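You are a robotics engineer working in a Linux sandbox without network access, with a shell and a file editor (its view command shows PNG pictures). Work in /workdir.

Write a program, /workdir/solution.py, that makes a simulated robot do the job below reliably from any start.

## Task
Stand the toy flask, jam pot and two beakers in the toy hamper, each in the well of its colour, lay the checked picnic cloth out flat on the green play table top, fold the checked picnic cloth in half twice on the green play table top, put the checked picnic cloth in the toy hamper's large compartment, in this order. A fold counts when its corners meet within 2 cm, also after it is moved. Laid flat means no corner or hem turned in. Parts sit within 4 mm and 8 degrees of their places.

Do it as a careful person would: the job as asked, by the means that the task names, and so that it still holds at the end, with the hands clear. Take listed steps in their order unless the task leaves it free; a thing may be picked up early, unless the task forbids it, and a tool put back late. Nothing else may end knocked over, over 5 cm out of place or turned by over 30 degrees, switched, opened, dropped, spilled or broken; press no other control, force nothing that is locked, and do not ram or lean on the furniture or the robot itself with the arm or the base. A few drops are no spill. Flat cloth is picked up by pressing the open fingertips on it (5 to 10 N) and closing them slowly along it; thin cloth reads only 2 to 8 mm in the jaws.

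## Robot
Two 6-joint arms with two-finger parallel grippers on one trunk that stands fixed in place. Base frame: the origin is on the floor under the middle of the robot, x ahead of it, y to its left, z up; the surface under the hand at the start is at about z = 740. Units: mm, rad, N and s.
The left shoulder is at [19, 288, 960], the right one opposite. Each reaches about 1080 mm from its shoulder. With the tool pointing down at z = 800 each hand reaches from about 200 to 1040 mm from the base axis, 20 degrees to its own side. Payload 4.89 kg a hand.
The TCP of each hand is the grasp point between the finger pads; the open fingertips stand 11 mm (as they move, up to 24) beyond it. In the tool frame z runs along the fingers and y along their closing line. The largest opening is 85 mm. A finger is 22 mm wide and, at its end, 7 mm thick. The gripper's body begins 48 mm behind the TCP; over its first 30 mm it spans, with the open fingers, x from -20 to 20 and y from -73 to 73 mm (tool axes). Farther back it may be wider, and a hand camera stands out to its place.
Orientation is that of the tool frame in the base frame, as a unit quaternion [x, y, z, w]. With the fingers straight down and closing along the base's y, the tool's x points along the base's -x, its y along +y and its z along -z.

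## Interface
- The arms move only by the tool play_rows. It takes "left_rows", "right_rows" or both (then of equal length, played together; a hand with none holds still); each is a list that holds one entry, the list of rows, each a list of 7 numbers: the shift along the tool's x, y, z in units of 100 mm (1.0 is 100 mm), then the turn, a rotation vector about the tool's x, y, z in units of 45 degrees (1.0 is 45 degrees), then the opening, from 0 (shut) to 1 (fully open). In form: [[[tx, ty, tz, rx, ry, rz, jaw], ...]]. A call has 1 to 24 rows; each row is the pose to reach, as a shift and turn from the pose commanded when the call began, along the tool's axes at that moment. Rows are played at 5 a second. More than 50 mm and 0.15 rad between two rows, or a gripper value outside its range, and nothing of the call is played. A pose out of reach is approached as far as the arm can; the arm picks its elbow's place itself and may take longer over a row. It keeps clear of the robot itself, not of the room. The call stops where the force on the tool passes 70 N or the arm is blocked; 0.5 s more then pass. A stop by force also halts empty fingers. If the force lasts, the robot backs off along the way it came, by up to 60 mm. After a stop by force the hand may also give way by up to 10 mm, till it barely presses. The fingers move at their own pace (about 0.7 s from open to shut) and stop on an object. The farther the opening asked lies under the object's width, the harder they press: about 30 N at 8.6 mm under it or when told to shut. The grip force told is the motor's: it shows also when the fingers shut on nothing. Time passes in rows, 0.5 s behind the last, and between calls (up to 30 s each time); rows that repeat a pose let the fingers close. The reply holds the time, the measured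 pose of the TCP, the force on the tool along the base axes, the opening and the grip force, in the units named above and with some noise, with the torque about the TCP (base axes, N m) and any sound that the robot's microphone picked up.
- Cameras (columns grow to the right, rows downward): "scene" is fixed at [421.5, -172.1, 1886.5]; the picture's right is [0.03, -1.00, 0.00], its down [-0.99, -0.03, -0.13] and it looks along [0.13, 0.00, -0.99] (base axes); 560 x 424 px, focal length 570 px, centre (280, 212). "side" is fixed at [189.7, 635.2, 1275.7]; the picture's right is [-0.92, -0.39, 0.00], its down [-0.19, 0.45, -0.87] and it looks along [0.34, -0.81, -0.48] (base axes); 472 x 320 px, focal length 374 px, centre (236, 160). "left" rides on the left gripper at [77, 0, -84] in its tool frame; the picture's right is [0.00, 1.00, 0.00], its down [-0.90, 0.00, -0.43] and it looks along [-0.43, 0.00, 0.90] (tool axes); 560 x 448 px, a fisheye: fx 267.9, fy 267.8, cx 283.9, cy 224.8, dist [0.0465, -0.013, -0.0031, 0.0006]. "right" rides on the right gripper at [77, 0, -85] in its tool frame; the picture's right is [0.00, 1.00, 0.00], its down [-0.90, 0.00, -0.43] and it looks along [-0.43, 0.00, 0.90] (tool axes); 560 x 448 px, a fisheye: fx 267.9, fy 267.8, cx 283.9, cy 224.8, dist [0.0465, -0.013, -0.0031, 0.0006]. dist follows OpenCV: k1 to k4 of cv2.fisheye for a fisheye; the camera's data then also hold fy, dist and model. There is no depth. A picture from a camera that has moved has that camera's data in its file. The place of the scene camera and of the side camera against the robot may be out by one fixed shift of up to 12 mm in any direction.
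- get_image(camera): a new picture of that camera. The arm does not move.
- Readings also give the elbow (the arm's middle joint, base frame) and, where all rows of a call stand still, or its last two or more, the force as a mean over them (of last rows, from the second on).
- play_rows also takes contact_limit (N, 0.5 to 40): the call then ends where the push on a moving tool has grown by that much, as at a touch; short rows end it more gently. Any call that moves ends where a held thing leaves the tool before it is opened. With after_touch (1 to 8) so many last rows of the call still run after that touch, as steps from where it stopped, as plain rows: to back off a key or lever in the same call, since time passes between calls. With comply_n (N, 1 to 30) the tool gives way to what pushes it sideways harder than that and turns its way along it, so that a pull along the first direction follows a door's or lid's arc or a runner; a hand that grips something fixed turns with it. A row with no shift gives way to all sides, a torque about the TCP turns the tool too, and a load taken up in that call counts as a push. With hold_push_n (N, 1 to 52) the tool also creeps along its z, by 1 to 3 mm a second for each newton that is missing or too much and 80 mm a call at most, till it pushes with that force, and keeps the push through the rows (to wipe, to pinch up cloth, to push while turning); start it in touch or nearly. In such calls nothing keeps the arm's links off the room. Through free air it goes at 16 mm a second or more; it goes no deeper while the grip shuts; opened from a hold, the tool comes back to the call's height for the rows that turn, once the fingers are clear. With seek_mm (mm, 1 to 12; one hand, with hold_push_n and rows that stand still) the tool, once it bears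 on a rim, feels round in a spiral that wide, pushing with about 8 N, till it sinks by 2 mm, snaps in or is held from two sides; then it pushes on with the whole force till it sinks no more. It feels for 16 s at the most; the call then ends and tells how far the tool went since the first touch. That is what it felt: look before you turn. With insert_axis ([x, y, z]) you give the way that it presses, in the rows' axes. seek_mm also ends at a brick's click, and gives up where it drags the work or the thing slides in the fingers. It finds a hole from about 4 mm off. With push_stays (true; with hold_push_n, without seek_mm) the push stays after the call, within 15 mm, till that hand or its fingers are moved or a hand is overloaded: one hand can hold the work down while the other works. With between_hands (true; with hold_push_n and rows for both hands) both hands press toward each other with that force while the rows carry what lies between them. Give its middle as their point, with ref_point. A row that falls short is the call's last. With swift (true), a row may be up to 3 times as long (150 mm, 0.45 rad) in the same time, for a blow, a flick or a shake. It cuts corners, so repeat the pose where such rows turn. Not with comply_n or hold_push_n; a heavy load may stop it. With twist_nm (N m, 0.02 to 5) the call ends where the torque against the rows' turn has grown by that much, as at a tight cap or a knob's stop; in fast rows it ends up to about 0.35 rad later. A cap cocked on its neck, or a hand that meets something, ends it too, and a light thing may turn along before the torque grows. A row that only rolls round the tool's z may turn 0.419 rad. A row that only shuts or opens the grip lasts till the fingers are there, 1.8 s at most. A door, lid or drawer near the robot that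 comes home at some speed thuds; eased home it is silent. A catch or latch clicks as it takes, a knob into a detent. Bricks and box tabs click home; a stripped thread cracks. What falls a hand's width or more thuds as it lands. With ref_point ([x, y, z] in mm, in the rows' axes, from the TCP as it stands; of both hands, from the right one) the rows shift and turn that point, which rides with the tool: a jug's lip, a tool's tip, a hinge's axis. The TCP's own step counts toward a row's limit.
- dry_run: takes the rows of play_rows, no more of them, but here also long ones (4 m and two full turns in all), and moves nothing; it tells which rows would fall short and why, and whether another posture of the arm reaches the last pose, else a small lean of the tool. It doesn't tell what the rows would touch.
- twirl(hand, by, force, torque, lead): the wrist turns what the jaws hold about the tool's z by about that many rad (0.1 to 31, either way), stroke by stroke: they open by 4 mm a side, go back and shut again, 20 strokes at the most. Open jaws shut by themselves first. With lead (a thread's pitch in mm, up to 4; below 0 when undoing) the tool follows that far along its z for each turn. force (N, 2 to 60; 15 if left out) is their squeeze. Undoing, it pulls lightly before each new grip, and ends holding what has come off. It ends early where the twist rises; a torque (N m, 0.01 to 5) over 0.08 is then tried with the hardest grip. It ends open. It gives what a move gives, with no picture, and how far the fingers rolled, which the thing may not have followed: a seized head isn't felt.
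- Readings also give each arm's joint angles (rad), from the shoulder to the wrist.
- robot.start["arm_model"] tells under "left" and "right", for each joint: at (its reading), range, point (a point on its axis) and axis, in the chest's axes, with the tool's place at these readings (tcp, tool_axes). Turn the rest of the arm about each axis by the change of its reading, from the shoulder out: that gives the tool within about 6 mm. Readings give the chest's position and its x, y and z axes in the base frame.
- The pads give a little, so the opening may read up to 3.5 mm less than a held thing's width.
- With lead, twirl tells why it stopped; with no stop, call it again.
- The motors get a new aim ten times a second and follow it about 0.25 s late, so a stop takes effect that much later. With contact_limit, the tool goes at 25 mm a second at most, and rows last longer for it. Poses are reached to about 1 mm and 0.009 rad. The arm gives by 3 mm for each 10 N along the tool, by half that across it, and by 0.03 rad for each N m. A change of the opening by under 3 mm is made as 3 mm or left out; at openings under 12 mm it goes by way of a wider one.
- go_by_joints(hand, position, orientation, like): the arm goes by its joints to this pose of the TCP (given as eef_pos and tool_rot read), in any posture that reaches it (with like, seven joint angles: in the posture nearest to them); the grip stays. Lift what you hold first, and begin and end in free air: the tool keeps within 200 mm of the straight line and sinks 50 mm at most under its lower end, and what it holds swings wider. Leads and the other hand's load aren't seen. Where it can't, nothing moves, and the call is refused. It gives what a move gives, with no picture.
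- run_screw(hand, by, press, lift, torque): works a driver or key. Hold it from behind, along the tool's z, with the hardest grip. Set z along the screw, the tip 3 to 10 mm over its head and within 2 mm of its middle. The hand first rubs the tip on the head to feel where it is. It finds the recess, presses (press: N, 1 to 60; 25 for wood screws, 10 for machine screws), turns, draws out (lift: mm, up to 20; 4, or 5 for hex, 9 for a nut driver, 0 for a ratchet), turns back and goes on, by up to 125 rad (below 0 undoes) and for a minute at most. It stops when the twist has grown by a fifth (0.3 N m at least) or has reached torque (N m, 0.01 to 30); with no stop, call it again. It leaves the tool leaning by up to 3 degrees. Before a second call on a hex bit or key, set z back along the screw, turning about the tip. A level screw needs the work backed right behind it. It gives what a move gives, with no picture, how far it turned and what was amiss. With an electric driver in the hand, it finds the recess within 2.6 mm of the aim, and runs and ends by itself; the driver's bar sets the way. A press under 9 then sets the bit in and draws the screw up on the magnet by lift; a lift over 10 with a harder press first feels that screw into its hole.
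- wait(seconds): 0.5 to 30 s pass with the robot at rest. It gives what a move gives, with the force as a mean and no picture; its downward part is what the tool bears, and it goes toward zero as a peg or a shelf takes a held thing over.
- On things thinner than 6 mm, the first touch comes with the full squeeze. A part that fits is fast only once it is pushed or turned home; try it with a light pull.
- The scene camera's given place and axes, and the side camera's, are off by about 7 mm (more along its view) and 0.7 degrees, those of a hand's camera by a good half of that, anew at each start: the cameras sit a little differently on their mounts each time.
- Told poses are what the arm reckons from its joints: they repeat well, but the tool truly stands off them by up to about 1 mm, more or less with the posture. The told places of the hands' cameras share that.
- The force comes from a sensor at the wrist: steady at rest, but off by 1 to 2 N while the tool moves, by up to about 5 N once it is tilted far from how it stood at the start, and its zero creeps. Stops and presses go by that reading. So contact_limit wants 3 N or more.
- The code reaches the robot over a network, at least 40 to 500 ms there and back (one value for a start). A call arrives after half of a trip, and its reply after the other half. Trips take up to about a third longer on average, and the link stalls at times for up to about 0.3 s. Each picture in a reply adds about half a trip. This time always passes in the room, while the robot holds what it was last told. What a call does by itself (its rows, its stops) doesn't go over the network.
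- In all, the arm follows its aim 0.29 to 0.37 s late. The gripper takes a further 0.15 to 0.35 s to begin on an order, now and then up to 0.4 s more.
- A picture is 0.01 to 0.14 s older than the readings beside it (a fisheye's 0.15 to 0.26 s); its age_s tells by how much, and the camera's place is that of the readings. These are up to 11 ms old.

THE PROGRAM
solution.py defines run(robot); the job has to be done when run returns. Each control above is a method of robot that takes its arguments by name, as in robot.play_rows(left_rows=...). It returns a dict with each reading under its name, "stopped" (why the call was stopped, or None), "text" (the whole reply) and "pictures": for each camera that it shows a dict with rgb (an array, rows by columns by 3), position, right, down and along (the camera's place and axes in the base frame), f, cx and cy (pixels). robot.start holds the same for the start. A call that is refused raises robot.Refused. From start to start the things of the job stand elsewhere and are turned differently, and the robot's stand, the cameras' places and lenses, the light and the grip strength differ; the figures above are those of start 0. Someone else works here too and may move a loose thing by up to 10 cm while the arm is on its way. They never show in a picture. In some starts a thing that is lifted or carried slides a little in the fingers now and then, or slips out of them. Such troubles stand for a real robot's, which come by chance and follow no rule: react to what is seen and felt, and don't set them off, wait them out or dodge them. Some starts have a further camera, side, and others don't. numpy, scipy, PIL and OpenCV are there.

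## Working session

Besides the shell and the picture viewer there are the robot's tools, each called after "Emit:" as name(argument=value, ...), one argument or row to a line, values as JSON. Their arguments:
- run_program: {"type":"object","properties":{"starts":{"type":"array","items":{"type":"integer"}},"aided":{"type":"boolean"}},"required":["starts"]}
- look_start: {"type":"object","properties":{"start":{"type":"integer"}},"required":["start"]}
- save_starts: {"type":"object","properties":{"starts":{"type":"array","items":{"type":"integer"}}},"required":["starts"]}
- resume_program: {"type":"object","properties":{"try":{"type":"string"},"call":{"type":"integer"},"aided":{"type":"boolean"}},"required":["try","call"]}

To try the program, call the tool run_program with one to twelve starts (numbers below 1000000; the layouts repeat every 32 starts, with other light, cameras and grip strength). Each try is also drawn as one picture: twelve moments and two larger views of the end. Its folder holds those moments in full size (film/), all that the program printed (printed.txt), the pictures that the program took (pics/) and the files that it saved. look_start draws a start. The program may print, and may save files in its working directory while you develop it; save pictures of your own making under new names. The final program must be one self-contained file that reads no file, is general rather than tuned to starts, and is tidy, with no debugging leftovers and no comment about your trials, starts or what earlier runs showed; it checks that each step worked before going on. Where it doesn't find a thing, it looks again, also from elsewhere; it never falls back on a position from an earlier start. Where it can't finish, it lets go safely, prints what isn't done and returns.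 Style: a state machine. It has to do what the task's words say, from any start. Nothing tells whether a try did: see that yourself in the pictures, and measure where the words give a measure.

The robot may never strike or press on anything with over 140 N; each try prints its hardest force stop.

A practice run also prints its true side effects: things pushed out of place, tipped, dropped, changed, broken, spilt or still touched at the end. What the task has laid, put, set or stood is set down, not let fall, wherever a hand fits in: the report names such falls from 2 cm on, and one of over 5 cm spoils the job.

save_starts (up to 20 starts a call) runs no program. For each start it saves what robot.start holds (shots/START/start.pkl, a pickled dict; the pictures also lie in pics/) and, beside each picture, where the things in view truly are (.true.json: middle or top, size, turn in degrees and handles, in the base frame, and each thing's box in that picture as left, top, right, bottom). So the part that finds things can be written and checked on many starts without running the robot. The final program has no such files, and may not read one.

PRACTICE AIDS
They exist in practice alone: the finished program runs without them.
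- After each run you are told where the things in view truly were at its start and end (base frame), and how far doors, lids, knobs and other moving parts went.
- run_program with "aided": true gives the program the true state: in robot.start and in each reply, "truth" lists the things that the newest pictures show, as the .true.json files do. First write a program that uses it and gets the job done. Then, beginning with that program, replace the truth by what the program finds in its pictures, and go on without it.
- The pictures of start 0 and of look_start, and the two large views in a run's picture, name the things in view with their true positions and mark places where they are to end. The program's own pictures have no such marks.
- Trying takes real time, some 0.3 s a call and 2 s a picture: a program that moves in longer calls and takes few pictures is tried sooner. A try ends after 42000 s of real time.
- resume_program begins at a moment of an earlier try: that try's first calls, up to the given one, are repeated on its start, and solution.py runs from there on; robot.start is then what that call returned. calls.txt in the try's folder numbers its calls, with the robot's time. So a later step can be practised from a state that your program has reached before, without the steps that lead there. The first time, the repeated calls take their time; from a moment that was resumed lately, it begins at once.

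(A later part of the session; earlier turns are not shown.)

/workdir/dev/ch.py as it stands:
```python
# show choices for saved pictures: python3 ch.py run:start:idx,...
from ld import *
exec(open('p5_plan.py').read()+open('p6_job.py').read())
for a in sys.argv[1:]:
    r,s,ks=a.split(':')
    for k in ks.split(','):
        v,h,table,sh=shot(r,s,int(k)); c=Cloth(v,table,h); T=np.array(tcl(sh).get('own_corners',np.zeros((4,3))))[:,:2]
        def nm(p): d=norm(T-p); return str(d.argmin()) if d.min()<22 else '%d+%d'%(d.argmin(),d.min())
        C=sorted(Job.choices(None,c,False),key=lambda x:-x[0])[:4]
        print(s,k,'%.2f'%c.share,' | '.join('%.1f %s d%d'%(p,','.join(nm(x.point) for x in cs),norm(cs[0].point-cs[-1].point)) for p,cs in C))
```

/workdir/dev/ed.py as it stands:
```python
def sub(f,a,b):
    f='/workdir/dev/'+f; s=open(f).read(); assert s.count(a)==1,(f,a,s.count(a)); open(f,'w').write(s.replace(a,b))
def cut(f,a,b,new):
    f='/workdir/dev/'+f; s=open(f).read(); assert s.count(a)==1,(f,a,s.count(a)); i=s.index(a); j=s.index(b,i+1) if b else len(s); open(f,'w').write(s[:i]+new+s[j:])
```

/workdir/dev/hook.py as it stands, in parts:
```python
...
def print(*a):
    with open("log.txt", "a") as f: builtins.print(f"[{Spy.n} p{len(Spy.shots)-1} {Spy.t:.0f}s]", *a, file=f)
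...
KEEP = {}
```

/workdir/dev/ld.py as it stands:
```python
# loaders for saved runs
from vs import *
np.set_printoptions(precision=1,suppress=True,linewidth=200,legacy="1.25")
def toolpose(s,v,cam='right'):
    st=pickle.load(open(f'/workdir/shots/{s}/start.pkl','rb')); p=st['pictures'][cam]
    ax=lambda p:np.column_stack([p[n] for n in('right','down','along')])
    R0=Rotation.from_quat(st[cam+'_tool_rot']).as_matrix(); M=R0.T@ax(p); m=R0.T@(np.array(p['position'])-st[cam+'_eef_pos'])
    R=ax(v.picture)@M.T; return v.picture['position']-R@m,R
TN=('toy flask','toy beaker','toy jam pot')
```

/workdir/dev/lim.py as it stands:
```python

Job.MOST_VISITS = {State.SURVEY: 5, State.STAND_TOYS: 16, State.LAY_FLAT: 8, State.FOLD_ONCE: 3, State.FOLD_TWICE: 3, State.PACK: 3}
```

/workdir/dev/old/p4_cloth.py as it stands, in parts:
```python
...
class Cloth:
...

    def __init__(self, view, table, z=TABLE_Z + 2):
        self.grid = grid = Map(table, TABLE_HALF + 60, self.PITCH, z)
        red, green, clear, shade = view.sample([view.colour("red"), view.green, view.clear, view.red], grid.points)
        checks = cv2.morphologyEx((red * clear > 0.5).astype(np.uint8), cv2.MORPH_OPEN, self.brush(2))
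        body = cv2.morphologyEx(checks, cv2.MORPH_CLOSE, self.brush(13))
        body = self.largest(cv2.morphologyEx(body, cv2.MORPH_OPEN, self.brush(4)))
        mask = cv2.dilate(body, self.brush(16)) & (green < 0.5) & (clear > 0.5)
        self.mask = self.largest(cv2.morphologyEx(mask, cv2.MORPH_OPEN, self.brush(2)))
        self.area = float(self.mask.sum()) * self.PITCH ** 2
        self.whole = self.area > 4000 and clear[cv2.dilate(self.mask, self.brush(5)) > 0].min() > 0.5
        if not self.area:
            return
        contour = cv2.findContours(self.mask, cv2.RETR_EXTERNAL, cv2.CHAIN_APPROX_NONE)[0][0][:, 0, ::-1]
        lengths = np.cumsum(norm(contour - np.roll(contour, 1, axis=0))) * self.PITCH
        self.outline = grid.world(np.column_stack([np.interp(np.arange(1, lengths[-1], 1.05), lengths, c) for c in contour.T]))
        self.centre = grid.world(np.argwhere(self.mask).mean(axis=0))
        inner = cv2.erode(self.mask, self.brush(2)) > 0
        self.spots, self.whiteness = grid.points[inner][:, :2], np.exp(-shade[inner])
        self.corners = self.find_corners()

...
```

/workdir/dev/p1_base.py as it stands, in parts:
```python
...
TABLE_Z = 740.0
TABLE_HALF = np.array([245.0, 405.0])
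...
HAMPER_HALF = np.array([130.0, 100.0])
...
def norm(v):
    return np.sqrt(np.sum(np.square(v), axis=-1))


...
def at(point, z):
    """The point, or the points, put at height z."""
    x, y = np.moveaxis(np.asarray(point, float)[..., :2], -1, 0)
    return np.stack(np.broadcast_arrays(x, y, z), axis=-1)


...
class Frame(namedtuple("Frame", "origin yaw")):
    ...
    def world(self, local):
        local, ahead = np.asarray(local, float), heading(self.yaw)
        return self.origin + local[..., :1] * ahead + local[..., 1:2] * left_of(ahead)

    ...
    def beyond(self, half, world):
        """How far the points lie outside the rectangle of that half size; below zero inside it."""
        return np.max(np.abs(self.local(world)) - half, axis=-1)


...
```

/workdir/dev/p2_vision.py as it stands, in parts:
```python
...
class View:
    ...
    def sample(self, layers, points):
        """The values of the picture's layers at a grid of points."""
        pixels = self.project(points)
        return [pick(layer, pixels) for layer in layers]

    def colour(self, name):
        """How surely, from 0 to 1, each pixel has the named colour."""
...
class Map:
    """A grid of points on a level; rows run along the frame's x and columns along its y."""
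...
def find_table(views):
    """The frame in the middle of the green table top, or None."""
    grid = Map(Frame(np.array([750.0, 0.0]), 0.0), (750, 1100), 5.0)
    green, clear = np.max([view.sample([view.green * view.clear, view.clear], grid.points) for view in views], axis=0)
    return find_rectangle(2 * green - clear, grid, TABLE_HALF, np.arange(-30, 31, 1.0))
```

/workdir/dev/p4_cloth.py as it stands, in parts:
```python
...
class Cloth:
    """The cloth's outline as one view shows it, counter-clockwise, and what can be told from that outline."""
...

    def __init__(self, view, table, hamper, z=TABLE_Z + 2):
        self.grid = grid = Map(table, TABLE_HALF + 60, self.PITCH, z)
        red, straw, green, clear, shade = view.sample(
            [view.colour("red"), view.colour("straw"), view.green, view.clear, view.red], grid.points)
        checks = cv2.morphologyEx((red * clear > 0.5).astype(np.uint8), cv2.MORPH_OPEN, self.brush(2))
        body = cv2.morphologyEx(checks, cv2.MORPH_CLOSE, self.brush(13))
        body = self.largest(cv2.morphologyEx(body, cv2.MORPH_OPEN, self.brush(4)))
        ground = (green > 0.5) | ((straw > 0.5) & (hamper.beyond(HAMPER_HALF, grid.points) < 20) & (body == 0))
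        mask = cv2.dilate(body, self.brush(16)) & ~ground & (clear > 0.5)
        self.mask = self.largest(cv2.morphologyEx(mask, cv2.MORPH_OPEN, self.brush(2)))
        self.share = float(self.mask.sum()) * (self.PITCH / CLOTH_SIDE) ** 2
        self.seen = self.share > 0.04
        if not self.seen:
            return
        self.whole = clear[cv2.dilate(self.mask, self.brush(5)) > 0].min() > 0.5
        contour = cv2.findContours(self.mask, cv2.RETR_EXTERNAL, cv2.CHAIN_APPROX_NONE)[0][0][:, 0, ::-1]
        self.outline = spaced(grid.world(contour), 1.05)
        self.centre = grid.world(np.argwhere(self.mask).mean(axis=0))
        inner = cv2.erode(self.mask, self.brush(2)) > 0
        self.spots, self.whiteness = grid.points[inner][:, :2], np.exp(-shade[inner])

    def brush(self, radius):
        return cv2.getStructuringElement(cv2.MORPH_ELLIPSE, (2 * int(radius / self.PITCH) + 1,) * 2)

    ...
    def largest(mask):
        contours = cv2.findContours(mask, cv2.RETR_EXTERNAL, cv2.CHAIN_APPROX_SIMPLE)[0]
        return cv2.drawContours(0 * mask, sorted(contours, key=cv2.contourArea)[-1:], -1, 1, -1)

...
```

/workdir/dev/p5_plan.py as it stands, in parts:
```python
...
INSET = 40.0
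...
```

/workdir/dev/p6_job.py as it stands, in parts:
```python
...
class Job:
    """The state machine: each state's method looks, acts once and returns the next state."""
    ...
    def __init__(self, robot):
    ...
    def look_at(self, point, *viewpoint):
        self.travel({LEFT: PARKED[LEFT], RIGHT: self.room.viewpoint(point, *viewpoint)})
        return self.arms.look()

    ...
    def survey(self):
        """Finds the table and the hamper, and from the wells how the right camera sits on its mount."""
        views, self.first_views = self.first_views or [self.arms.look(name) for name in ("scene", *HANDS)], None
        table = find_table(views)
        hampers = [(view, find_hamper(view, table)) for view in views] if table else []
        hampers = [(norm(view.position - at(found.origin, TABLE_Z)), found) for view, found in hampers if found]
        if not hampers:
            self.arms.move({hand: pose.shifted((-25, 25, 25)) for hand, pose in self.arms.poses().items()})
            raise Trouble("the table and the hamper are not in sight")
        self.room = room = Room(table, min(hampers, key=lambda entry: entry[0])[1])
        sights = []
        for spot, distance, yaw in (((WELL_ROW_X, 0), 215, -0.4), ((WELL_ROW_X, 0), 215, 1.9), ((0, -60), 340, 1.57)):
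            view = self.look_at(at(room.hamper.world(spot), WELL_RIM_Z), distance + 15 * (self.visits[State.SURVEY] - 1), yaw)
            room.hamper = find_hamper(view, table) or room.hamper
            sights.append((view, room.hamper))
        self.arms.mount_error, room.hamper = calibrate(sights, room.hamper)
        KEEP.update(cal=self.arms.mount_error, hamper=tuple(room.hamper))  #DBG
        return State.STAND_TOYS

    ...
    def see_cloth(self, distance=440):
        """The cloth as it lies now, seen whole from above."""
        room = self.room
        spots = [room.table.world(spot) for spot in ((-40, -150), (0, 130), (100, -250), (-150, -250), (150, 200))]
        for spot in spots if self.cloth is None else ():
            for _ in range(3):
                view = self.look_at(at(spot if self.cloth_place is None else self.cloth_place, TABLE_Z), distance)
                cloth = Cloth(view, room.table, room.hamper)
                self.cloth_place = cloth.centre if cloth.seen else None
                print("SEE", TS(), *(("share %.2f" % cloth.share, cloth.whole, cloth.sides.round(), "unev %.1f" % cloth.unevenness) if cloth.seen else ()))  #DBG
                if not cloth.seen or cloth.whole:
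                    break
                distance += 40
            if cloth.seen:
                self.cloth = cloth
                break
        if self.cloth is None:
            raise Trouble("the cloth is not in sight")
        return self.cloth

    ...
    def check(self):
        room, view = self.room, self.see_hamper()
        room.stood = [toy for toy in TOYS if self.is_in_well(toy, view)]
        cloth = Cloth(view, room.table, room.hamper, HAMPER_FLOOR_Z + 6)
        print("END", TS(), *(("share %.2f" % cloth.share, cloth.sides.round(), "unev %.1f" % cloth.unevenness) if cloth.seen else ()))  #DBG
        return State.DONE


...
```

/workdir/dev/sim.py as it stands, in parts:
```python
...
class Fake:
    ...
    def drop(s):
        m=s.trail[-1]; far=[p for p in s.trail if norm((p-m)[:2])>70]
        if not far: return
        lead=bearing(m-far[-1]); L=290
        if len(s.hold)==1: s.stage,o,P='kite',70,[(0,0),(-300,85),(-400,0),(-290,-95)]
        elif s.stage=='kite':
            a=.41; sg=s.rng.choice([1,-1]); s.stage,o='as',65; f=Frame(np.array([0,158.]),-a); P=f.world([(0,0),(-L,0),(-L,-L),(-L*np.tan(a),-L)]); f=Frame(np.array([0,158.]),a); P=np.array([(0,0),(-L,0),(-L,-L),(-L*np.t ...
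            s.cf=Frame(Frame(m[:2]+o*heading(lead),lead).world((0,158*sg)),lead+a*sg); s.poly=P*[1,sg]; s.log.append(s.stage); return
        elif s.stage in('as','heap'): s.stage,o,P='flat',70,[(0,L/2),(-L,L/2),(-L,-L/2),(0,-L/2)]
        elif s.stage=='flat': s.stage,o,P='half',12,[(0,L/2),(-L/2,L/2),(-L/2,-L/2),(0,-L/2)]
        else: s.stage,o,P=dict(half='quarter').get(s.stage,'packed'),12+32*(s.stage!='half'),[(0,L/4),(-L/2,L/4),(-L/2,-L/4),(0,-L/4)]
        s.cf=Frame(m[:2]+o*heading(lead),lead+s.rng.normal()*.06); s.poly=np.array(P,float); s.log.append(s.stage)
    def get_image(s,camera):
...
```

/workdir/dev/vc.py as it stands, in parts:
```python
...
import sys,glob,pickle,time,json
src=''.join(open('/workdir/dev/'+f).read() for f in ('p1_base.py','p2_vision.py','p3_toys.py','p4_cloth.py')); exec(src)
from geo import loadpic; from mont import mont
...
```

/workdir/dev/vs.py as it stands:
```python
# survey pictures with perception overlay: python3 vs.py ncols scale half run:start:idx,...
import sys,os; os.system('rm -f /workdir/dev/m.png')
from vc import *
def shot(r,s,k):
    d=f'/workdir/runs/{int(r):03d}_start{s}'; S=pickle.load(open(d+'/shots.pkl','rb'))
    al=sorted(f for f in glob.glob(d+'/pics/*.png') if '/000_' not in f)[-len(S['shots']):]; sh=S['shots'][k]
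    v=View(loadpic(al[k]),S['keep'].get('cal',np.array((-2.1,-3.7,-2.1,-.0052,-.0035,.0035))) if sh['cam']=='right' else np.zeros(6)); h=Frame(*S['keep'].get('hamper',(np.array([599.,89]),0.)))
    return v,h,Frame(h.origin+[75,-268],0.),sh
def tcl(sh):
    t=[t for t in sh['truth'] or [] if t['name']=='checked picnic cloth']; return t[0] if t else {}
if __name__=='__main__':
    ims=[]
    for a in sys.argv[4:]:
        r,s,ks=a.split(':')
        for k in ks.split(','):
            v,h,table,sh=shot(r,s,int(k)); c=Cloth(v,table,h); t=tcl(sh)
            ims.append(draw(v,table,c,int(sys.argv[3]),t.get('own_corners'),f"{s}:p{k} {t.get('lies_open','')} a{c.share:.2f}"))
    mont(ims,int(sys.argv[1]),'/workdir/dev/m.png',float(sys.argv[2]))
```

```bash
cd /workdir/dev && cat a7.py; T="14:4:30,33,36 14:12:27 11:0:-1 12:0:-1 13:0:-1 13:0:-2"; python3 a7.py $T; python3 - <<'E'
from ed import *
cut('p4_cloth.py','    def __init__(self, view, table, hamper','        self.share =','''    def __init__(self, view, table, z=TABLE_Z + 2):
        self.grid = grid = Map(table, TABLE_HALF + 60, self.PITCH, z)
        red, green, clear, shade = view.sample([view.colour("red"), view.green, view.clear, view.red], grid.points)
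        checks = cv2.morphologyEx((red * clear > 0.5).astype(np.uint8), cv2.MORPH_OPEN, self.brush(2))
        body = cv2.morphologyEx(checks, cv2.MORPH_CLOSE, self.brush(13))
        body = self.largest(cv2.morphologyEx(body, cv2.MORPH_OPEN, self.brush(4)))
        # White checks on the hem can be told from what lies beside them only where that is the green table.
        near = cv2.dilate(body, self.brush(14))
        foreign = cv2.erode((1 - near) & (green < 0.5), self.brush(2))
        mask = (body | near & (cv2.dilate(foreign, self.brush(15)) == 0)) & (green < 0.5) & (clear > 0.5)
        self.mask = self.largest(cv2.morphologyEx(mask, cv2.MORPH_OPEN, self.brush(2)))
''')
sub('p6_job.py','Cloth(view, room.table, room.hamper)','Cloth(view, room.table)')
sub('p6_job.py','Cloth(view, room.table, room.hamper, ','Cloth(view, room.table, ')
E
sed -i 's/Cloth(v,table,h)/Cloth(v,table)/' vs.py ch.py a7.py; python3 a7.py $T; cat > a11.py <<'E'
from ld import *
import re
for s in (0,2,3,4,5,8,9,12,20,24,30):
    k=[int(re.search(r' p(\d+) ',l)[1]) for l in open(f'/workdir/runs/014_start{s}/log.txt') if 'SEE' in l][0]
    v,h,table,sh=shot(14,s,k); V=[shot(14,s,i)[0] for i in (0,1,2,3)]; a=find_table([v]); b=find_table(V); c=find_table(V+[v])
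    print(s,*[(f.origin-table.origin).round().astype(int).tolist()+[round(np.degrees(f.yaw))] for f in (a,b,c)])
E
python3 a11.py
```

```text
from ld import *
for a in sys.argv[1:]:
    r,s,ks=a.split(':')
    for k in ks.split(','):
        v,h,table,sh=shot(r,s,int(k)); c=Cloth(v,table,h); t=tcl(sh)
        print(r,s,k,'share %.3f'%c.share,c.sides,'unev %.1f'%c.unevenness,'diag',norm(c.box[:2]-c.box[2:]),'gaps',norm(c.box[:,None]-c.outline).min(1),t.get('lies_open'),'z',np.array(t.get('own_corners'))[:,2]-740,'cam %d'%(v.position[2]-740))
14 4 30 share 0.687 [244.1 251.8 271.3 202.4] unev 33.3 diag [344.1 340.5] gaps [16.7  2.5  1.9  3.4] 0.63 z [  1.   4. -64.   1.] cam 443
14 4 33 share 0.955 [301.3 288.2 249.9 295.9] unev 16.4 diag [414.3 386.7] gaps [16.4  2.7  6.4  3.9] 0.9 z [ 1.  1.  1. 14.] cam 443
14 4 36 share 0.965 [297.8 268.5 292.9 280.6] unev 11.2 diag [401.  405.4] gaps [ 7.4  2.   4.6 11.2] 0.92 z [ 1.  1.  1. 13.] cam 444
14 12 27 share 0.408 [264.9 181.2 264.9 181.2] unev 76.3 diag [320.9 320.9] gaps [ 9.7  5.7 62.  76.3] 0.38 z [1. 1. 1. 1.] cam 429
11 0 -1 share 0.173 [156.4 114.7 115.9 128.2] unev 53.4 diag [193.4 168.5] gaps [14.1  4.   1.5  1.8] 0.26 z [13.  2.  2.  1.] cam 110
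12 0 -1 share 0.142 [ 93.  139.4 126.5 106.8] unev 34.5 diag [164.9 161.7] gaps [ 7.7 10.5 22.8  9.1] 0.26 z [ 5.  6. 10. 11.] cam 535
13 0 -1 share 0.159 [ 99.4 143.1 131.5 139.8] unev 58.0 diag [185.3 178.4] gaps [ 4.4 25.8 21.6  7. ] 0.21 z [21.  6.  5.  5.] cam 535
13 0 -2 share 0.223 [113.2 162.7 132.  140. ] unev 7.6 diag [196.5 191.9] gaps [1.6 6.  0.9 6.6] 0.21 z [21.  6.  5.  5.] cam 206
14 4 30 share 0.642 [229.8 249.2 254.1 202.7] unev 19.0 diag [328.8 331.2] gaps [17.   3.6  0.7  0.8] 0.63 z [  1.   4. -64.   1.] cam 443
14 4 33 share 0.932 [291.5 287.6 250.9 294.5] unev 21.6 diag [406.7 387.7] gaps [9.7 2.6 6.  5.5] 0.9 z [ 1.  1.  1. 14.] cam 443
14 4 36 share 0.965 [298.3 268.4 291.9 280.8] unev 10.6 diag [401.3 404.8] gaps [ 7.9  2.   4.5 10.6] 0.92 z [ 1.  1.  1. 13.] cam 444
14 12 27 share 0.393 [265.1 180.1 265.1 180.1] unev 76.1 diag [320.4 320.4] gaps [24.   5.6 61.5 76.1] 0.38 z [1. 1. 1. 1.] cam 429
11 0 -1 share 0.120 [132.7 124.  132.7 124. ] unev 62.0 diag [181.7 181.7] gaps [16.6  6.8  2.1 43.2] 0.26 z [13.  2.  2.  1.] cam 110
12 0 -1 share 0.084 [103.1 119.1 103.1 119.1] unev 51.6 diag [157.5 157.5] gaps [11.2 32.4 23.6 20.6] 0.26 z [ 5.  6. 10. 11.] cam 535
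13 0 -1 share 0.075 [117.3 125.9 117.3 125.9] unev 49.4 diag [172. 172.] gaps [23.  48.4 23.   8.4] 0.21 z [21.  6.  5.  5.] cam 535
13 0 -2 share 0.176 [101.6 141.9 117.6 125.3] unev 7.7 diag [172.4 172.4] gaps [6.7 0.6 0.4 7.7] 0.21 z [21.  6.  5.  5.] cam 206
0 [1, -5, 0] [1, 0, 0] [1, 0, 0]
2 [0, -4, 0] [0, 1, 0] [0, 1, 0]
3 [0, -5, 0] [103, -177, 19] [0, 0, 0]
4 [0, -5, 0] [0, 0, 0] [0, 0, 0]
5 [-1, -5, 0] [-1, 0, 0] [-1, 0, 0]
8 [-2, -5, 0] [-2, 5, 0] [-2, 0, 0]
9 [0, -4, 0] [0, 1, 0] [0, 1, 0]
12 [0, -5, 0] [0, 0, 0] [0, 0, 0]
20 [1, -4, 0] [1, 1, 0] [1, 1, 0]
24 [-4, -5, 0] [1, 0, 0] [-4, 0, 0]
30 [0, -5, 0] [0, 5, 0] [0, 0, 0]
```

```bash
cd /workdir/dev && T="14:4:30,33,36 14:12:27 13:0:-2"; python3 - <<'E'
from ed import *
cut('p4_cloth.py','    def __init__(self, view, table, z','        self.share =','''    def __init__(self, view, table, hamper, z=TABLE_Z + 2):
        self.grid = grid = Map(table, TABLE_HALF + 60, self.PITCH, z)
        red, straw, green, clear, shade = view.sample(
            [view.colour("red"), view.colour("straw"), view.green, view.clear, view.red], grid.points)
        checks = cv2.morphologyEx((red * clear > 0.5).astype(np.uint8), cv2.MORPH_OPEN, self.brush(2))
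        body = cv2.morphologyEx(checks, cv2.MORPH_CLOSE, self.brush(13))
        body = self.largest(cv2.morphologyEx(body, cv2.MORPH_OPEN, self.brush(4)))
        # The pale checks along the outline can be told only from the table's green and the hamper's straw.
        near = cv2.dilate(body, self.brush(16))
        ground = (green > 0.5) | ((straw > 0.5) & (hamper.beyond(HAMPER_HALF, grid.points) < 20) & (body == 0))
        doubtful = cv2.dilate(cv2.erode((1 - near) & ~ground, self.brush(4)), self.brush(18))
        mask = (body | near & (1 - doubtful)) & ~ground & (clear > 0.5)
        self.mask = self.largest(cv2.morphologyEx(mask, cv2.MORPH_OPEN, self.brush(2)))
''')
sub('p6_job.py','Cloth(view, room.table)','Cloth(view, room.table, room.hamper)')
sub('p6_job.py','Cloth(view, room.table, HAMPER','Cloth(view, room.table, room.hamper, HAMPER')
sub('p6_job.py','''        KEEP.update(cal=''','''        overview = self.look_at(at(table.world((-40, -100)), TABLE_Z), 440)
        closer = find_table([overview, *(view for view, _ in sights)])
        room.table = closer if closer and norm(closer.origin - table.origin) < 50 else table
        KEEP.update(cal=''')
E
sed -i 's/Cloth(v,table)/Cloth(v,table,h)/' vs.py ch.py a7.py; python3 a7.py $T
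cat >> lim.py <<'E'
def _init(self, robot, plain=Job.__init__):
    global INSET
    plain(self, robot); INSET = (34.0, 40.0, 46.0)[int(np.asarray(robot.start["pictures"]["scene"]["rgb"]).sum()) % 3]; print("INSET", INSET)
Job.__init__ = _init
E
sed -i 's/s.rng.normal()\*.06/s.rng.normal()*.02/' sim.py; cd ..; sh dev/b.sh lim.py;  (python3 dev/sim.py 15 12 > /tmp/o1.txt 2>&1 & python3 dev/sim.py 14 1 > /tmp/o2.txt 2>&1; wait); cat /tmp/o1.txt /tmp/o2.txt | cut -c1-420
```

```text
14 4 30 share 0.651 [231.2 256.6 257.1 199.8] unev 18.9 diag [335.2 330.3] gaps [17.1  3.6  1.7  1.3] 0.63 z [  1.   4. -64.   1.] cam 443
14 4 33 share 0.954 [300.2 287.7 249.9 295.4] unev 15.2 diag [412.9 386.9] gaps [15.2  2.6  6.1  4.3] 0.9 z [ 1.  1.  1. 14.] cam 443
14 4 36 share 0.965 [297.8 268.5 292.9 280.6] unev 11.2 diag [401.  405.4] gaps [ 7.4  2.   4.6 11.2] 0.92 z [ 1.  1.  1. 13.] cam 444
14 12 27 share 0.404 [265.  180.2 265.  180.2] unev 76.1 diag [320.5 320.5] gaps [23.   5.6 61.6 76.1] 0.38 z [1. 1. 1. 1.] cam 429
13 0 -2 share 0.223 [113.2 162.7 132.  140. ] unev 7.6 diag [196.5 191.9] gaps [1.6 6.  0.9 6.6] 0.21 z [21.  6.  5.  5.] cam 206
15 [850  33] kite as flat half quarter packed 318s cpu21 [1. 9.] costs 1.0@105 1.8@-180 2.4@90 1.1@-180 1.6@-180 0.0@180 []
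12 [700 -17] kite as flat half quarter packed 302s cpu22 [ 1. 17.] costs 0.7@119 1.1@-180 1.3@90 0.5@-180 1.2@-180 0.0@179 []
14 [ 650 -167] kite as kite as flat half quarter packed 395s cpu27 [ 0. 30.] costs 1.2@119 2.0@-180 1.0@119 2.0@-180 3.6@0 2.0@90 1.1@-180 0.2@179 []
1 [750  33] kite as flat half quarter packed 306s cpu23 [ 1. 13.] costs 0.9@119 1.1@-180 1.5@90 0.4@-180 1.1@-180 0.0@179 []
```

Emit:
run_program(
  starts=[0,1,2,3,4,5,8,9,12,20,24,30],
  aided=true,
)

```text
start 0: the program ran to its end; ended at 400 s after 150 calls; force stops 0; side effects: none; picture: runs/015_start0/film.png
truly, at the start (base frame, mm): toy flask middle [512.0, -102.0, 781.0], turned -81.0 degrees; toy beaker middle [659.0, -127.0, 765.0], turned -69.0 degrees; toy beaker middle [632.0, -62.0, 765.0], turned 62.0 degrees; toy jam pot middle [704.0, -64.0, 764.0], turned 19.0 degrees; checked picnic cloth middle [604.0, -351.0, 759.0], its own corners [[525.0, -363.0, 743.0], [530.0, -272.0, 741.0], [571.0, -286.0, 742.0], [663.0, -477.0, 743.0]], 23% lying open; green play table top top [675.0, -185.0, 740.0], turned 90.0 degrees; toy hamper's large compartment top [631.0, 83.0, 744.0], turned 90.0 degrees; toy hamper middle [600.0, 83.0, 755.0], turned -90.0 degrees
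truly, at the end (base frame, mm): toy flask middle [503.0, 154.0, 785.0], turned -82.0 degrees; toy beaker middle [503.0, 107.0, 769.0], turned -65.0 degrees; toy beaker middle [503.0, 59.0, 769.0], turned 63.0 degrees; toy jam pot middle [503.0, 11.0, 768.0], turned -1.0 degrees; checked picnic cloth middle [616.0, -217.0, 744.0], its own corners [[764.0, -78.0, 742.0], [492.0, -65.0, 741.0], [500.0, -358.0, 741.0], [738.0, -367.0, 741.0]], 87% lying open; green play table top top [675.0, -185.0, 740.0], turned 90.0 degrees; toy hamper's large compartment top [631.0, 83.0, 744.0], turned 90.0 degrees; small yellow t-shirt middle [527.0, 570.0, 762.0], its own corners (two of the hem, then the upper outer ends) [[476.0, 547.0, 743.0], [531.0, 576.0, 742.0], [559.0, 508.0, 741.0], [483.0, 685.0, 741.0]], the middle of its top edge [572.0, 605.0, 742.0], 22% lying open; toy hamper middle [600.0, 83.0, 755.0], turned -90.0 degrees

start 1: the program ran to its end; ended at 479 s after 159 calls; force stops 0; side effects: none; picture: runs/015_start1/film.png
truly, at the start (base frame, mm): toy flask middle [726.0, -188.0, 781.0], turned -13.0 degrees; toy beaker middle [792.0, -191.0, 765.0], turned -81.0 degrees; toy beaker middle [918.0, -211.0, 765.0], turned 153.0 degrees; toy jam pot middle [839.0, -129.0, 764.0], turned 139.0 degrees; checked picnic cloth middle [797.0, -394.0, 759.0], its own corners [[714.0, -389.0, 741.0], [720.0, -306.0, 741.0], [773.0, -361.0, 777.0], [864.0, -497.0, 741.0]], 26% lying open; green play table top top [825.0, -235.0, 740.0], turned 90.0 degrees; toy hamper's large compartment top [781.0, 33.0, 744.0], turned 90.0 degrees; toy hamper middle [750.0, 33.0, 755.0], turned -90.0 degrees
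truly, at the end (base frame, mm): toy flask middle [653.0, 105.0, 785.0], turned -45.0 degrees; toy beaker middle [653.0, 57.0, 769.0], turned -77.0 degrees; toy beaker middle [652.0, 10.0, 769.0], turned 148.0 degrees; toy jam pot middle [653.0, -39.0, 768.0], turned 140.0 degrees; checked picnic cloth middle [653.0, -221.0, 753.0], its own corners [[739.0, -283.0, 746.0], [656.0, -131.0, 741.0], [757.0, -199.0, 741.0], [652.0, -367.0, 741.0]], 34% lying open; green play table top top [825.0, -235.0, 740.0], turned 90.0 degrees; toy hamper's large compartment top [782.0, 33.0, 744.0], turned 90.0 degrees; small yellow t-shirt middle [676.0, 520.0, 762.0], its own corners (two of the hem, then the upper outer ends) [[626.0, 497.0, 743.0], [681.0, 526.0, 742.0], [709.0, 458.0, 741.0], [633.0, 635.0, 741.0]], the middle of its top edge [722.0, 555.0, 742.0], 22% lying open

start 2: the program ran to its end; ended at 414 s after 153 calls; force stops 0; side effects: none; picture: runs/015_start2/film.png
truly, at the start (base frame, mm): toy flask middle [683.0, -126.0, 781.0], turned 132.0 degrees; toy beaker middle [592.0, -89.0, 765.0], turned 163.0 degrees; toy beaker middle [381.0, -66.0, 765.0], turned 7.0 degrees; toy jam pot middle [479.0, -95.0, 764.0], turned 16.0 degrees; checked picnic cloth middle [496.0, -244.0, 761.0], its own corners [[431.0, -256.0, 741.0], [406.0, -186.0, 741.0], [459.0, -204.0, 774.0], [534.0, -340.0, 741.0]], 20% lying open; green play table top top [575.0, -185.0, 740.0], turned 90.0 degrees; toy hamper's large compartment top [531.0, 83.0, 744.0], turned 90.0 degrees; toy hamper middle [500.0, 83.0, 755.0], turned -90.0 degrees
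truly, at the end (base frame, mm): toy flask middle [403.0, 154.0, 785.0], turned 128.0 degrees; toy beaker middle [403.0, 107.0, 769.0], turned 164.0 degrees; toy beaker middle [403.0, 58.0, 769.0], turned 3.0 degrees; toy jam pot middle [404.0, 10.0, 768.0], turned 11.0 degrees; checked picnic cloth middle [689.0, -91.0, 749.0], its own corners [[639.0, -158.0, 741.0], [718.0, -9.0, 762.0], [680.0, -51.0, 741.0], [680.0, -209.0, 741.0]], 44% lying open; green play table top top [575.0, -185.0, 740.0], turned 90.0 degrees; toy hamper's large compartment top [532.0, 83.0, 744.0], turned 90.0 degrees; small yellow t-shirt middle [426.0, 570.0, 762.0], its own corners (two of the hem, then the upper outer ends) [[376.0, 547.0, 743.0], [431.0, 576.0, 742.0], [459.0, 508.0, 741.0], [383.0, 685.0, 741.0]], the middle of its top edge [472.0, 605.0, 742.0], 22% lying open; toy hamper middle [500.0, 83.0, 755.0], turned -90.0 degrees

start 3: the program ran to its end; ended at 395 s after 155 calls; force stops 0; side effects: none; picture: runs/015_start3/film.png
truly, at the start (base frame, mm): toy flask middle [626.0, -174.0, 781.0], turned 164.0 degrees; toy beaker middle [710.0, -153.0, 765.0], turned -79.0 degrees; toy beaker middle [575.0, -113.0, 765.0], turned -176.0 degrees; toy jam pot middle [821.0, -181.0, 764.0], turned 168.0 degrees; checked picnic cloth middle [565.0, -357.0, 761.0], its own corners [[498.0, -358.0, 741.0], [512.0, -273.0, 741.0], [529.0, -314.0, 751.0], [642.0, -467.0, 759.0]], 22% lying open; green play table top top [725.0, -235.0, 740.0], turned 90.0 degrees; toy hamper's large compartment top [681.0, 33.0, 744.0], turned 90.0 degrees; toy hamper middle [650.0, 33.0, 755.0], turned -90.0 degrees
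truly, at the end (base frame, mm): toy flask middle [555.0, 106.0, 785.0], turned 162.0 degrees; toy beaker middle [555.0, 57.0, 769.0], turned -81.0 degrees; toy beaker middle [554.0, 9.0, 769.0], turned -174.0 degrees; toy jam pot middle [554.0, -38.0, 768.0], turned 171.0 degrees; checked picnic cloth middle [629.0, -303.0, 745.0], its own corners [[643.0, -195.0, 750.0], [554.0, -451.0, 741.0], [763.0, -427.0, 741.0], [719.0, -138.0, 741.0]], 66% lying open; green play table top top [725.0, -235.0, 740.0], turned 90.0 degrees; toy hamper's large compartment top [683.0, 33.0, 744.0], turned 90.0 degrees; small yellow t-shirt middle [576.0, 520.0, 762.0], its own corners (two of the hem, then the upper outer ends) [[526.0, 497.0, 743.0], [581.0, 526.0, 742.0], [609.0, 458.0, 741.0], [533.0, 635.0, 741.0]], the middle of its top edge [622.0, 555.0, 742.0], 22% lying open

start 4: the program ran to its end; ended at 558 s after 217 calls; force stops 0; side effects: none; picture: runs/015_start4/film.png
truly, at the start (base frame, mm): toy flask middle [645.0, -123.0, 781.0], turned 75.0 degrees; toy beaker middle [862.0, -76.0, 765.0], turned -175.0 degrees; toy beaker middle [986.0, -96.0, 765.0], turned 81.0 degrees; toy jam pot middle [737.0, -74.0, 764.0], turned 153.0 degrees; checked picnic cloth middle [786.0, -278.0, 763.0], its own corners [[710.0, -275.0, 741.0], [727.0, -185.0, 741.0], [747.0, -226.0, 749.0], [875.0, -387.0, 748.0]], 23% lying open; green play table top top [875.0, -185.0, 740.0], turned 90.0 degrees; toy hamper's large compartment top [831.0, 83.0, 744.0], turned 90.0 degrees; toy hamper middle [800.0, 83.0, 755.0], turned -90.0 degrees
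truly, at the end (base frame, mm): toy flask middle [701.0, 154.0, 785.0], turned 69.0 degrees; toy beaker middle [702.0, 105.0, 769.0], turned -173.0 degrees; toy beaker middle [701.0, 58.0, 769.0], turned 128.0 degrees; toy jam pot middle [701.0, 9.0, 768.0], turned 145.0 degrees; checked picnic cloth middle [718.0, -163.0, 751.0], its own corners [[701.0, -69.0, 744.0], [741.0, -198.0, 752.0], [782.0, -269.0, 748.0], [680.0, -256.0, 747.0]], 33% lying open; green play table top top [875.0, -185.0, 740.0], turned 90.0 degrees; toy hamper's large compartment top [830.0, 82.0, 744.0], turned 90.0 degrees; small yellow t-shirt middle [727.0, 570.0, 762.0], its own corners (two of the hem, then the upper outer ends) [[676.0, 547.0, 743.0], [731.0, 576.0, 742.0], [759.0, 508.0, 741.0], [683.0, 685.0, 741.0]], the middle of its top edge [772.0, 605.0, 742.0], 22% lying open

start 5: the program ran to its end; ended at 474 s after 166 calls; force stops 0; side effects: none; picture: runs/015_start5/film.png
truly, at the start (base frame, mm): toy flask middle [610.0, -220.0, 781.0], turned 97.0 degrees; toy beaker middle [679.0, -183.0, 765.0], turned -143.0 degrees; toy beaker middle [774.0, -210.0, 765.0], turned -156.0 degrees; toy jam pot middle [841.0, -168.0, 764.0], turned -29.0 degrees; checked picnic cloth middle [818.0, -364.0, 762.0], its own corners [[751.0, -401.0, 741.0], [728.0, -313.0, 741.0], [784.0, -341.0, 744.0], [866.0, -443.0, 741.0]], 21% lying open; green play table top top [825.0, -285.0, 740.0], turned 90.0 degrees; toy hamper's large compartment top [782.0, -17.0, 744.0], turned 90.0 degrees; toy hamper middle [750.0, -17.0, 755.0], turned -90.0 degrees
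truly, at the end (base frame, mm): toy flask middle [653.0, 54.0, 785.0], turned 99.0 degrees; toy beaker middle [653.0, 6.0, 769.0], turned -142.0 degrees; toy beaker middle [653.0, -41.0, 769.0], turned -151.0 degrees; toy jam pot middle [652.0, -89.0, 768.0], turned -25.0 degrees; checked picnic cloth middle [720.0, -291.0, 744.0], its own corners [[585.0, -428.0, 741.0], [834.0, -415.0, 764.0], [822.0, -159.0, 741.0], [680.0, -164.0, 741.0]], 74% lying open; green play table top top [825.0, -285.0, 740.0], turned 90.0 degrees; toy hamper's large compartment top [782.0, -17.0, 744.0], turned 90.0 degrees; small yellow t-shirt middle [677.0, 470.0, 762.0], its own corners (two of the hem, then the upper outer ends) [[626.0, 447.0, 743.0], [681.0, 476.0, 742.0], [709.0, 408.0, 741.0], [633.0, 585.0, 741.0]], the middle of its top edge [722.0, 505.0, 742.0], 22% lying open

start 8: the program ran to its end; ended at 399 s after 152 calls; force stops 0; side effects: none; picture: runs/015_start8/film.png
truly, at the start (base frame, mm): toy flask middle [542.0, -133.0, 781.0], turned 133.0 degrees; toy beaker middle [696.0, -130.0, 765.0], turned -95.0 degrees; toy beaker middle [792.0, -92.0, 765.0], turned -42.0 degrees; toy jam pot middle [466.0, -136.0, 764.0], turned -172.0 degrees; checked picnic cloth middle [669.0, -260.0, 764.0], its own corners [[584.0, -264.0, 741.0], [601.0, -171.0, 741.0], [624.0, -217.0, 782.0], [763.0, -369.0, 743.0]], 22% lying open; green play table top top [675.0, -185.0, 740.0], turned 90.0 degrees; toy hamper's large compartment top [631.0, 83.0, 744.0], turned 90.0 degrees; toy hamper middle [600.0, 83.0, 755.0], turned -90.0 degrees
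truly, at the end (base frame, mm): toy flask middle [502.0, 155.0, 785.0], turned 135.0 degrees; toy beaker middle [502.0, 106.0, 769.0], turned -97.0 degrees; toy beaker middle [502.0, 58.0, 769.0], turned -45.0 degrees; toy jam pot middle [502.0, 9.0, 768.0], turned -175.0 degrees; checked picnic cloth middle [614.0, -224.0, 743.0], its own corners [[747.0, -73.0, 741.0], [748.0, -367.0, 741.0], [499.0, -364.0, 741.0], [497.0, -82.0, 742.0]], 81% lying open; green play table top top [675.0, -185.0, 740.0], turned 90.0 degrees; toy hamper's large compartment top [631.0, 82.0, 744.0], turned 90.0 degrees; small yellow t-shirt middle [526.0, 570.0, 762.0], its own corners (two of the hem, then the upper outer ends) [[476.0, 547.0, 743.0], [531.0, 576.0, 742.0], [559.0, 508.0, 741.0], [483.0, 685.0, 741.0]], the middle of its top edge [572.0, 605.0, 742.0], 22% lying open; toy hamper middle [599.0, 82.0, 755.0], turned -90.0 degrees

start 9: the program ran to its end; ended at 472 s after 168 calls; force stops 0; side effects: none; picture: runs/015_start9/film.png
truly, at the start (base frame, mm): toy flask middle [670.0, -88.0, 781.0], turned -102.0 degrees; toy beaker middle [586.0, -127.0, 765.0], turned -43.0 degrees; toy beaker middle [732.0, -94.0, 765.0], turned -129.0 degrees; toy jam pot middle [867.0, -138.0, 764.0], turned 53.0 degrees; checked picnic cloth middle [725.0, -345.0, 762.0], its own corners [[641.0, -361.0, 741.0], [627.0, -273.0, 741.0], [698.0, -295.0, 741.0], [808.0, -406.0, 741.0]], 25% lying open; green play table top top [775.0, -185.0, 740.0], turned 90.0 degrees; toy hamper's large compartment top [731.0, 83.0, 744.0], turned 90.0 degrees; toy hamper middle [700.0, 83.0, 755.0], turned -90.0 degrees
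truly, at the end (base frame, mm): toy flask middle [602.0, 155.0, 785.0], turned -144.0 degrees; toy beaker middle [603.0, 107.0, 769.0], turned -39.0 degrees; toy beaker middle [602.0, 59.0, 769.0], turned -134.0 degrees; toy jam pot middle [602.0, 12.0, 768.0], turned 56.0 degrees; checked picnic cloth middle [666.0, -202.0, 746.0], its own corners [[621.0, -348.0, 741.0], [552.0, -103.0, 760.0], [734.0, -95.0, 748.0], [783.0, -318.0, 761.0]], 66% lying open; green play table top top [775.0, -185.0, 740.0], turned 90.0 degrees; toy hamper's large compartment top [731.0, 83.0, 744.0], turned 90.0 degrees; small yellow t-shirt middle [627.0, 570.0, 762.0], its own corners (two of the hem, then the upper outer ends) [[576.0, 547.0, 743.0], [631.0, 576.0, 742.0], [659.0, 508.0, 741.0], [583.0, 685.0, 741.0]], the middle of its top edge [672.0, 605.0, 742.0], 22% lying open

start 12: the program ran to its end; ended at 429 s after 155 calls; force stops 0; side effects: none; picture: runs/015_start12/film.png
truly, at the start (base frame, mm): toy flask middle [558.0, -242.0, 781.0], turned 27.0 degrees; toy beaker middle [898.0, -214.0, 765.0], turned 152.0 degrees; toy beaker middle [836.0, -203.0, 765.0], turned -69.0 degrees; toy jam pot middle [698.0, -206.0, 764.0], turned -159.0 degrees; checked picnic cloth middle [706.0, -433.0, 760.0], its own corners [[630.0, -442.0, 741.0], [640.0, -353.0, 741.0], [670.0, -359.0, 742.0], [726.0, -537.0, 741.0]], 23% lying open; green play table top top [775.0, -285.0, 740.0], turned 90.0 degrees; toy hamper's large compartment top [732.0, -17.0, 744.0], turned 90.0 degrees; toy hamper middle [700.0, -17.0, 755.0], turned -90.0 degrees
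truly, at the end (base frame, mm): toy flask middle [603.0, 55.0, 785.0], turned 28.0 degrees; toy beaker middle [603.0, 7.0, 769.0], turned 115.0 degrees; toy beaker middle [603.0, -41.0, 769.0], turned -64.0 degrees; toy jam pot middle [603.0, -89.0, 768.0], turned -155.0 degrees; checked picnic cloth middle [732.0, -263.0, 751.0], its own corners [[749.0, -329.0, 741.0], [571.0, -178.0, 741.0], [731.0, -399.0, 741.0], [891.0, -332.0, 743.0]], 48% lying open; green play table top top [775.0, -285.0, 740.0], turned 90.0 degrees; toy hamper's large compartment top [731.0, -17.0, 744.0], turned 90.0 degrees; small yellow t-shirt middle [627.0, 470.0, 762.0], its own corners (two of the hem, then the upper outer ends) [[576.0, 447.0, 743.0], [631.0, 476.0, 742.0], [659.0, 408.0, 741.0], [583.0, 585.0, 741.0]], the middle of its top edge [672.0, 505.0, 742.0], 22% lying open

start 20: the program ran to its end; ended at 400 s after 158 calls; force stops 0; side effects: none; picture: runs/015_start20/film.png
truly, at the start (base frame, mm): toy flask middle [853.0, -128.0, 781.0], turned -115.0 degrees; toy beaker middle [651.0, -120.0, 765.0], turned -17.0 degrees; toy beaker middle [762.0, -111.0, 765.0], turned -35.0 degrees; toy jam pot middle [933.0, -57.0, 764.0], turned -91.0 degrees; checked picnic cloth middle [688.0, -284.0, 764.0], its own corners [[614.0, -299.0, 741.0], [612.0, -212.0, 741.0], [645.0, -242.0, 747.0], [797.0, -363.0, 746.0]], 19% lying open; green play table top top [825.0, -185.0, 740.0], turned 90.0 degrees; toy hamper's large compartment top [781.0, 83.0, 744.0], turned 90.0 degrees; toy hamper middle [750.0, 83.0, 755.0], turned -90.0 degrees
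truly, at the end (base frame, mm): toy flask middle [652.0, 153.0, 785.0], turned -115.0 degrees; toy beaker middle [652.0, 105.0, 769.0], turned -23.0 degrees; toy beaker middle [653.0, 57.0, 769.0], turned -39.0 degrees; toy jam pot middle [652.0, 8.0, 768.0], turned -35.0 degrees; checked picnic cloth middle [738.0, -197.0, 744.0], its own corners [[607.0, -59.0, 742.0], [615.0, -333.0, 744.0], [871.0, -316.0, 765.0], [863.0, -49.0, 741.0]], 85% lying open; green play table top top [825.0, -185.0, 740.0], turned 90.0 degrees; toy hamper's large compartment top [781.0, 81.0, 744.0], turned 90.0 degrees; small yellow t-shirt middle [677.0, 570.0, 762.0], its own corners (two of the hem, then the upper outer ends) [[626.0, 547.0, 743.0], [681.0, 576.0, 742.0], [709.0, 508.0, 741.0], [633.0, 685.0, 741.0]], the middle of its top edge [722.0, 605.0, 742.0], 22% lying open

start 24: the program ran to its end; ended at 483 s after 168 calls; force stops 0; side effects: none; picture: runs/015_start24/film.png
truly, at the start (base frame, mm): toy flask middle [355.0, -280.0, 781.0], turned -99.0 degrees; toy beaker middle [560.0, -306.0, 765.0], turned -76.0 degrees; toy beaker middle [471.0, -333.0, 765.0], turned -63.0 degrees; toy jam pot middle [665.0, -337.0, 764.0], turned 173.0 degrees; checked picnic cloth middle [465.0, -483.0, 762.0], its own corners [[388.0, -485.0, 741.0], [413.0, -385.0, 741.0], [447.0, -454.0, 755.0], [470.0, -566.0, 741.0]], 21% lying open; green play table top top [575.0, -385.0, 740.0], turned 90.0 degrees; toy hamper's large compartment top [532.0, -117.0, 744.0], turned 90.0 degrees; toy hamper middle [500.0, -117.0, 755.0], turned -90.0 degrees
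truly, at the end (base frame, mm): toy flask middle [403.0, -44.0, 785.0], turned -103.0 degrees; toy beaker middle [403.0, -93.0, 769.0], turned -80.0 degrees; toy beaker middle [403.0, -142.0, 769.0], turned -65.0 degrees; toy jam pot middle [402.0, -189.0, 768.0], turned 174.0 degrees; checked picnic cloth middle [555.0, -405.0, 743.0], its own corners [[423.0, -549.0, 741.0], [416.0, -262.0, 743.0], [679.0, -263.0, 742.0], [688.0, -532.0, 741.0]], 86% lying open; green play table top top [575.0, -385.0, 740.0], turned 90.0 degrees; toy hamper's large compartment top [531.0, -117.0, 744.0], turned 90.0 degrees; small yellow t-shirt middle [427.0, 370.0, 762.0], its own corners (two of the hem, then the upper outer ends) [[376.0, 347.0, 743.0], [431.0, 376.0, 742.0], [459.0, 308.0, 741.0], [383.0, 485.0, 741.0]], the middle of its top edge [472.0, 405.0, 742.0], 22% lying open; toy hamper middle [500.0, -117.0, 755.0], turned -90.0 degrees; folded teal t-shirt middle [400.0, 775.0, 771.0], turned -89.0 degrees; folded purple t-shirt middle [410.0, 780.0, 750.0], turned -91.0 degrees

start 30: the program ran to its end; ended at 423 s after 166 calls; force stops 0; side effects: none; picture: runs/015_start30/film.png
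truly, at the start (base frame, mm): toy flask middle [469.0, -226.0, 781.0], turned -65.0 degrees; toy beaker middle [624.0, -231.0, 765.0], turned 148.0 degrees; toy beaker middle [553.0, -190.0, 765.0], turned 81.0 degrees; toy jam pot middle [724.0, -240.0, 764.0], turned -108.0 degrees; checked picnic cloth middle [539.0, -430.0, 761.0], its own corners [[464.0, -455.0, 741.0], [431.0, -377.0, 741.0], [480.0, -404.0, 782.0], [643.0, -490.0, 742.0]], 22% lying open; green play table top top [675.0, -285.0, 740.0], turned 90.0 degrees; toy hamper's large compartment top [632.0, -17.0, 744.0], turned 90.0 degrees; toy hamper middle [600.0, -17.0, 755.0], turned -90.0 degrees
truly, at the end (base frame, mm): toy flask middle [503.0, 55.0, 785.0], turned -70.0 degrees; toy beaker middle [503.0, 6.0, 769.0], turned 145.0 degrees; toy beaker middle [503.0, -42.0, 769.0], turned 77.0 degrees; toy jam pot middle [503.0, -89.0, 768.0], turned -114.0 degrees; checked picnic cloth middle [646.0, -235.0, 750.0], its own corners [[648.0, -259.0, 741.0], [834.0, -161.0, 741.0], [588.0, -261.0, 741.0], [458.0, -276.0, 742.0]], 51% lying open; green play table top top [675.0, -285.0, 740.0], turned 90.0 degrees; toy hamper's large compartment top [631.0, -17.0, 744.0], turned 90.0 degrees; small yellow t-shirt middle [527.0, 470.0, 762.0], its own corners (two of the hem, then the upper outer ends) [[476.0, 447.0, 743.0], [531.0, 476.0, 742.0], [559.0, 408.0, 741.0], [483.0, 585.0, 741.0]], the middle of its top edge [572.0, 505.0, 742.0], 22% lying open
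```

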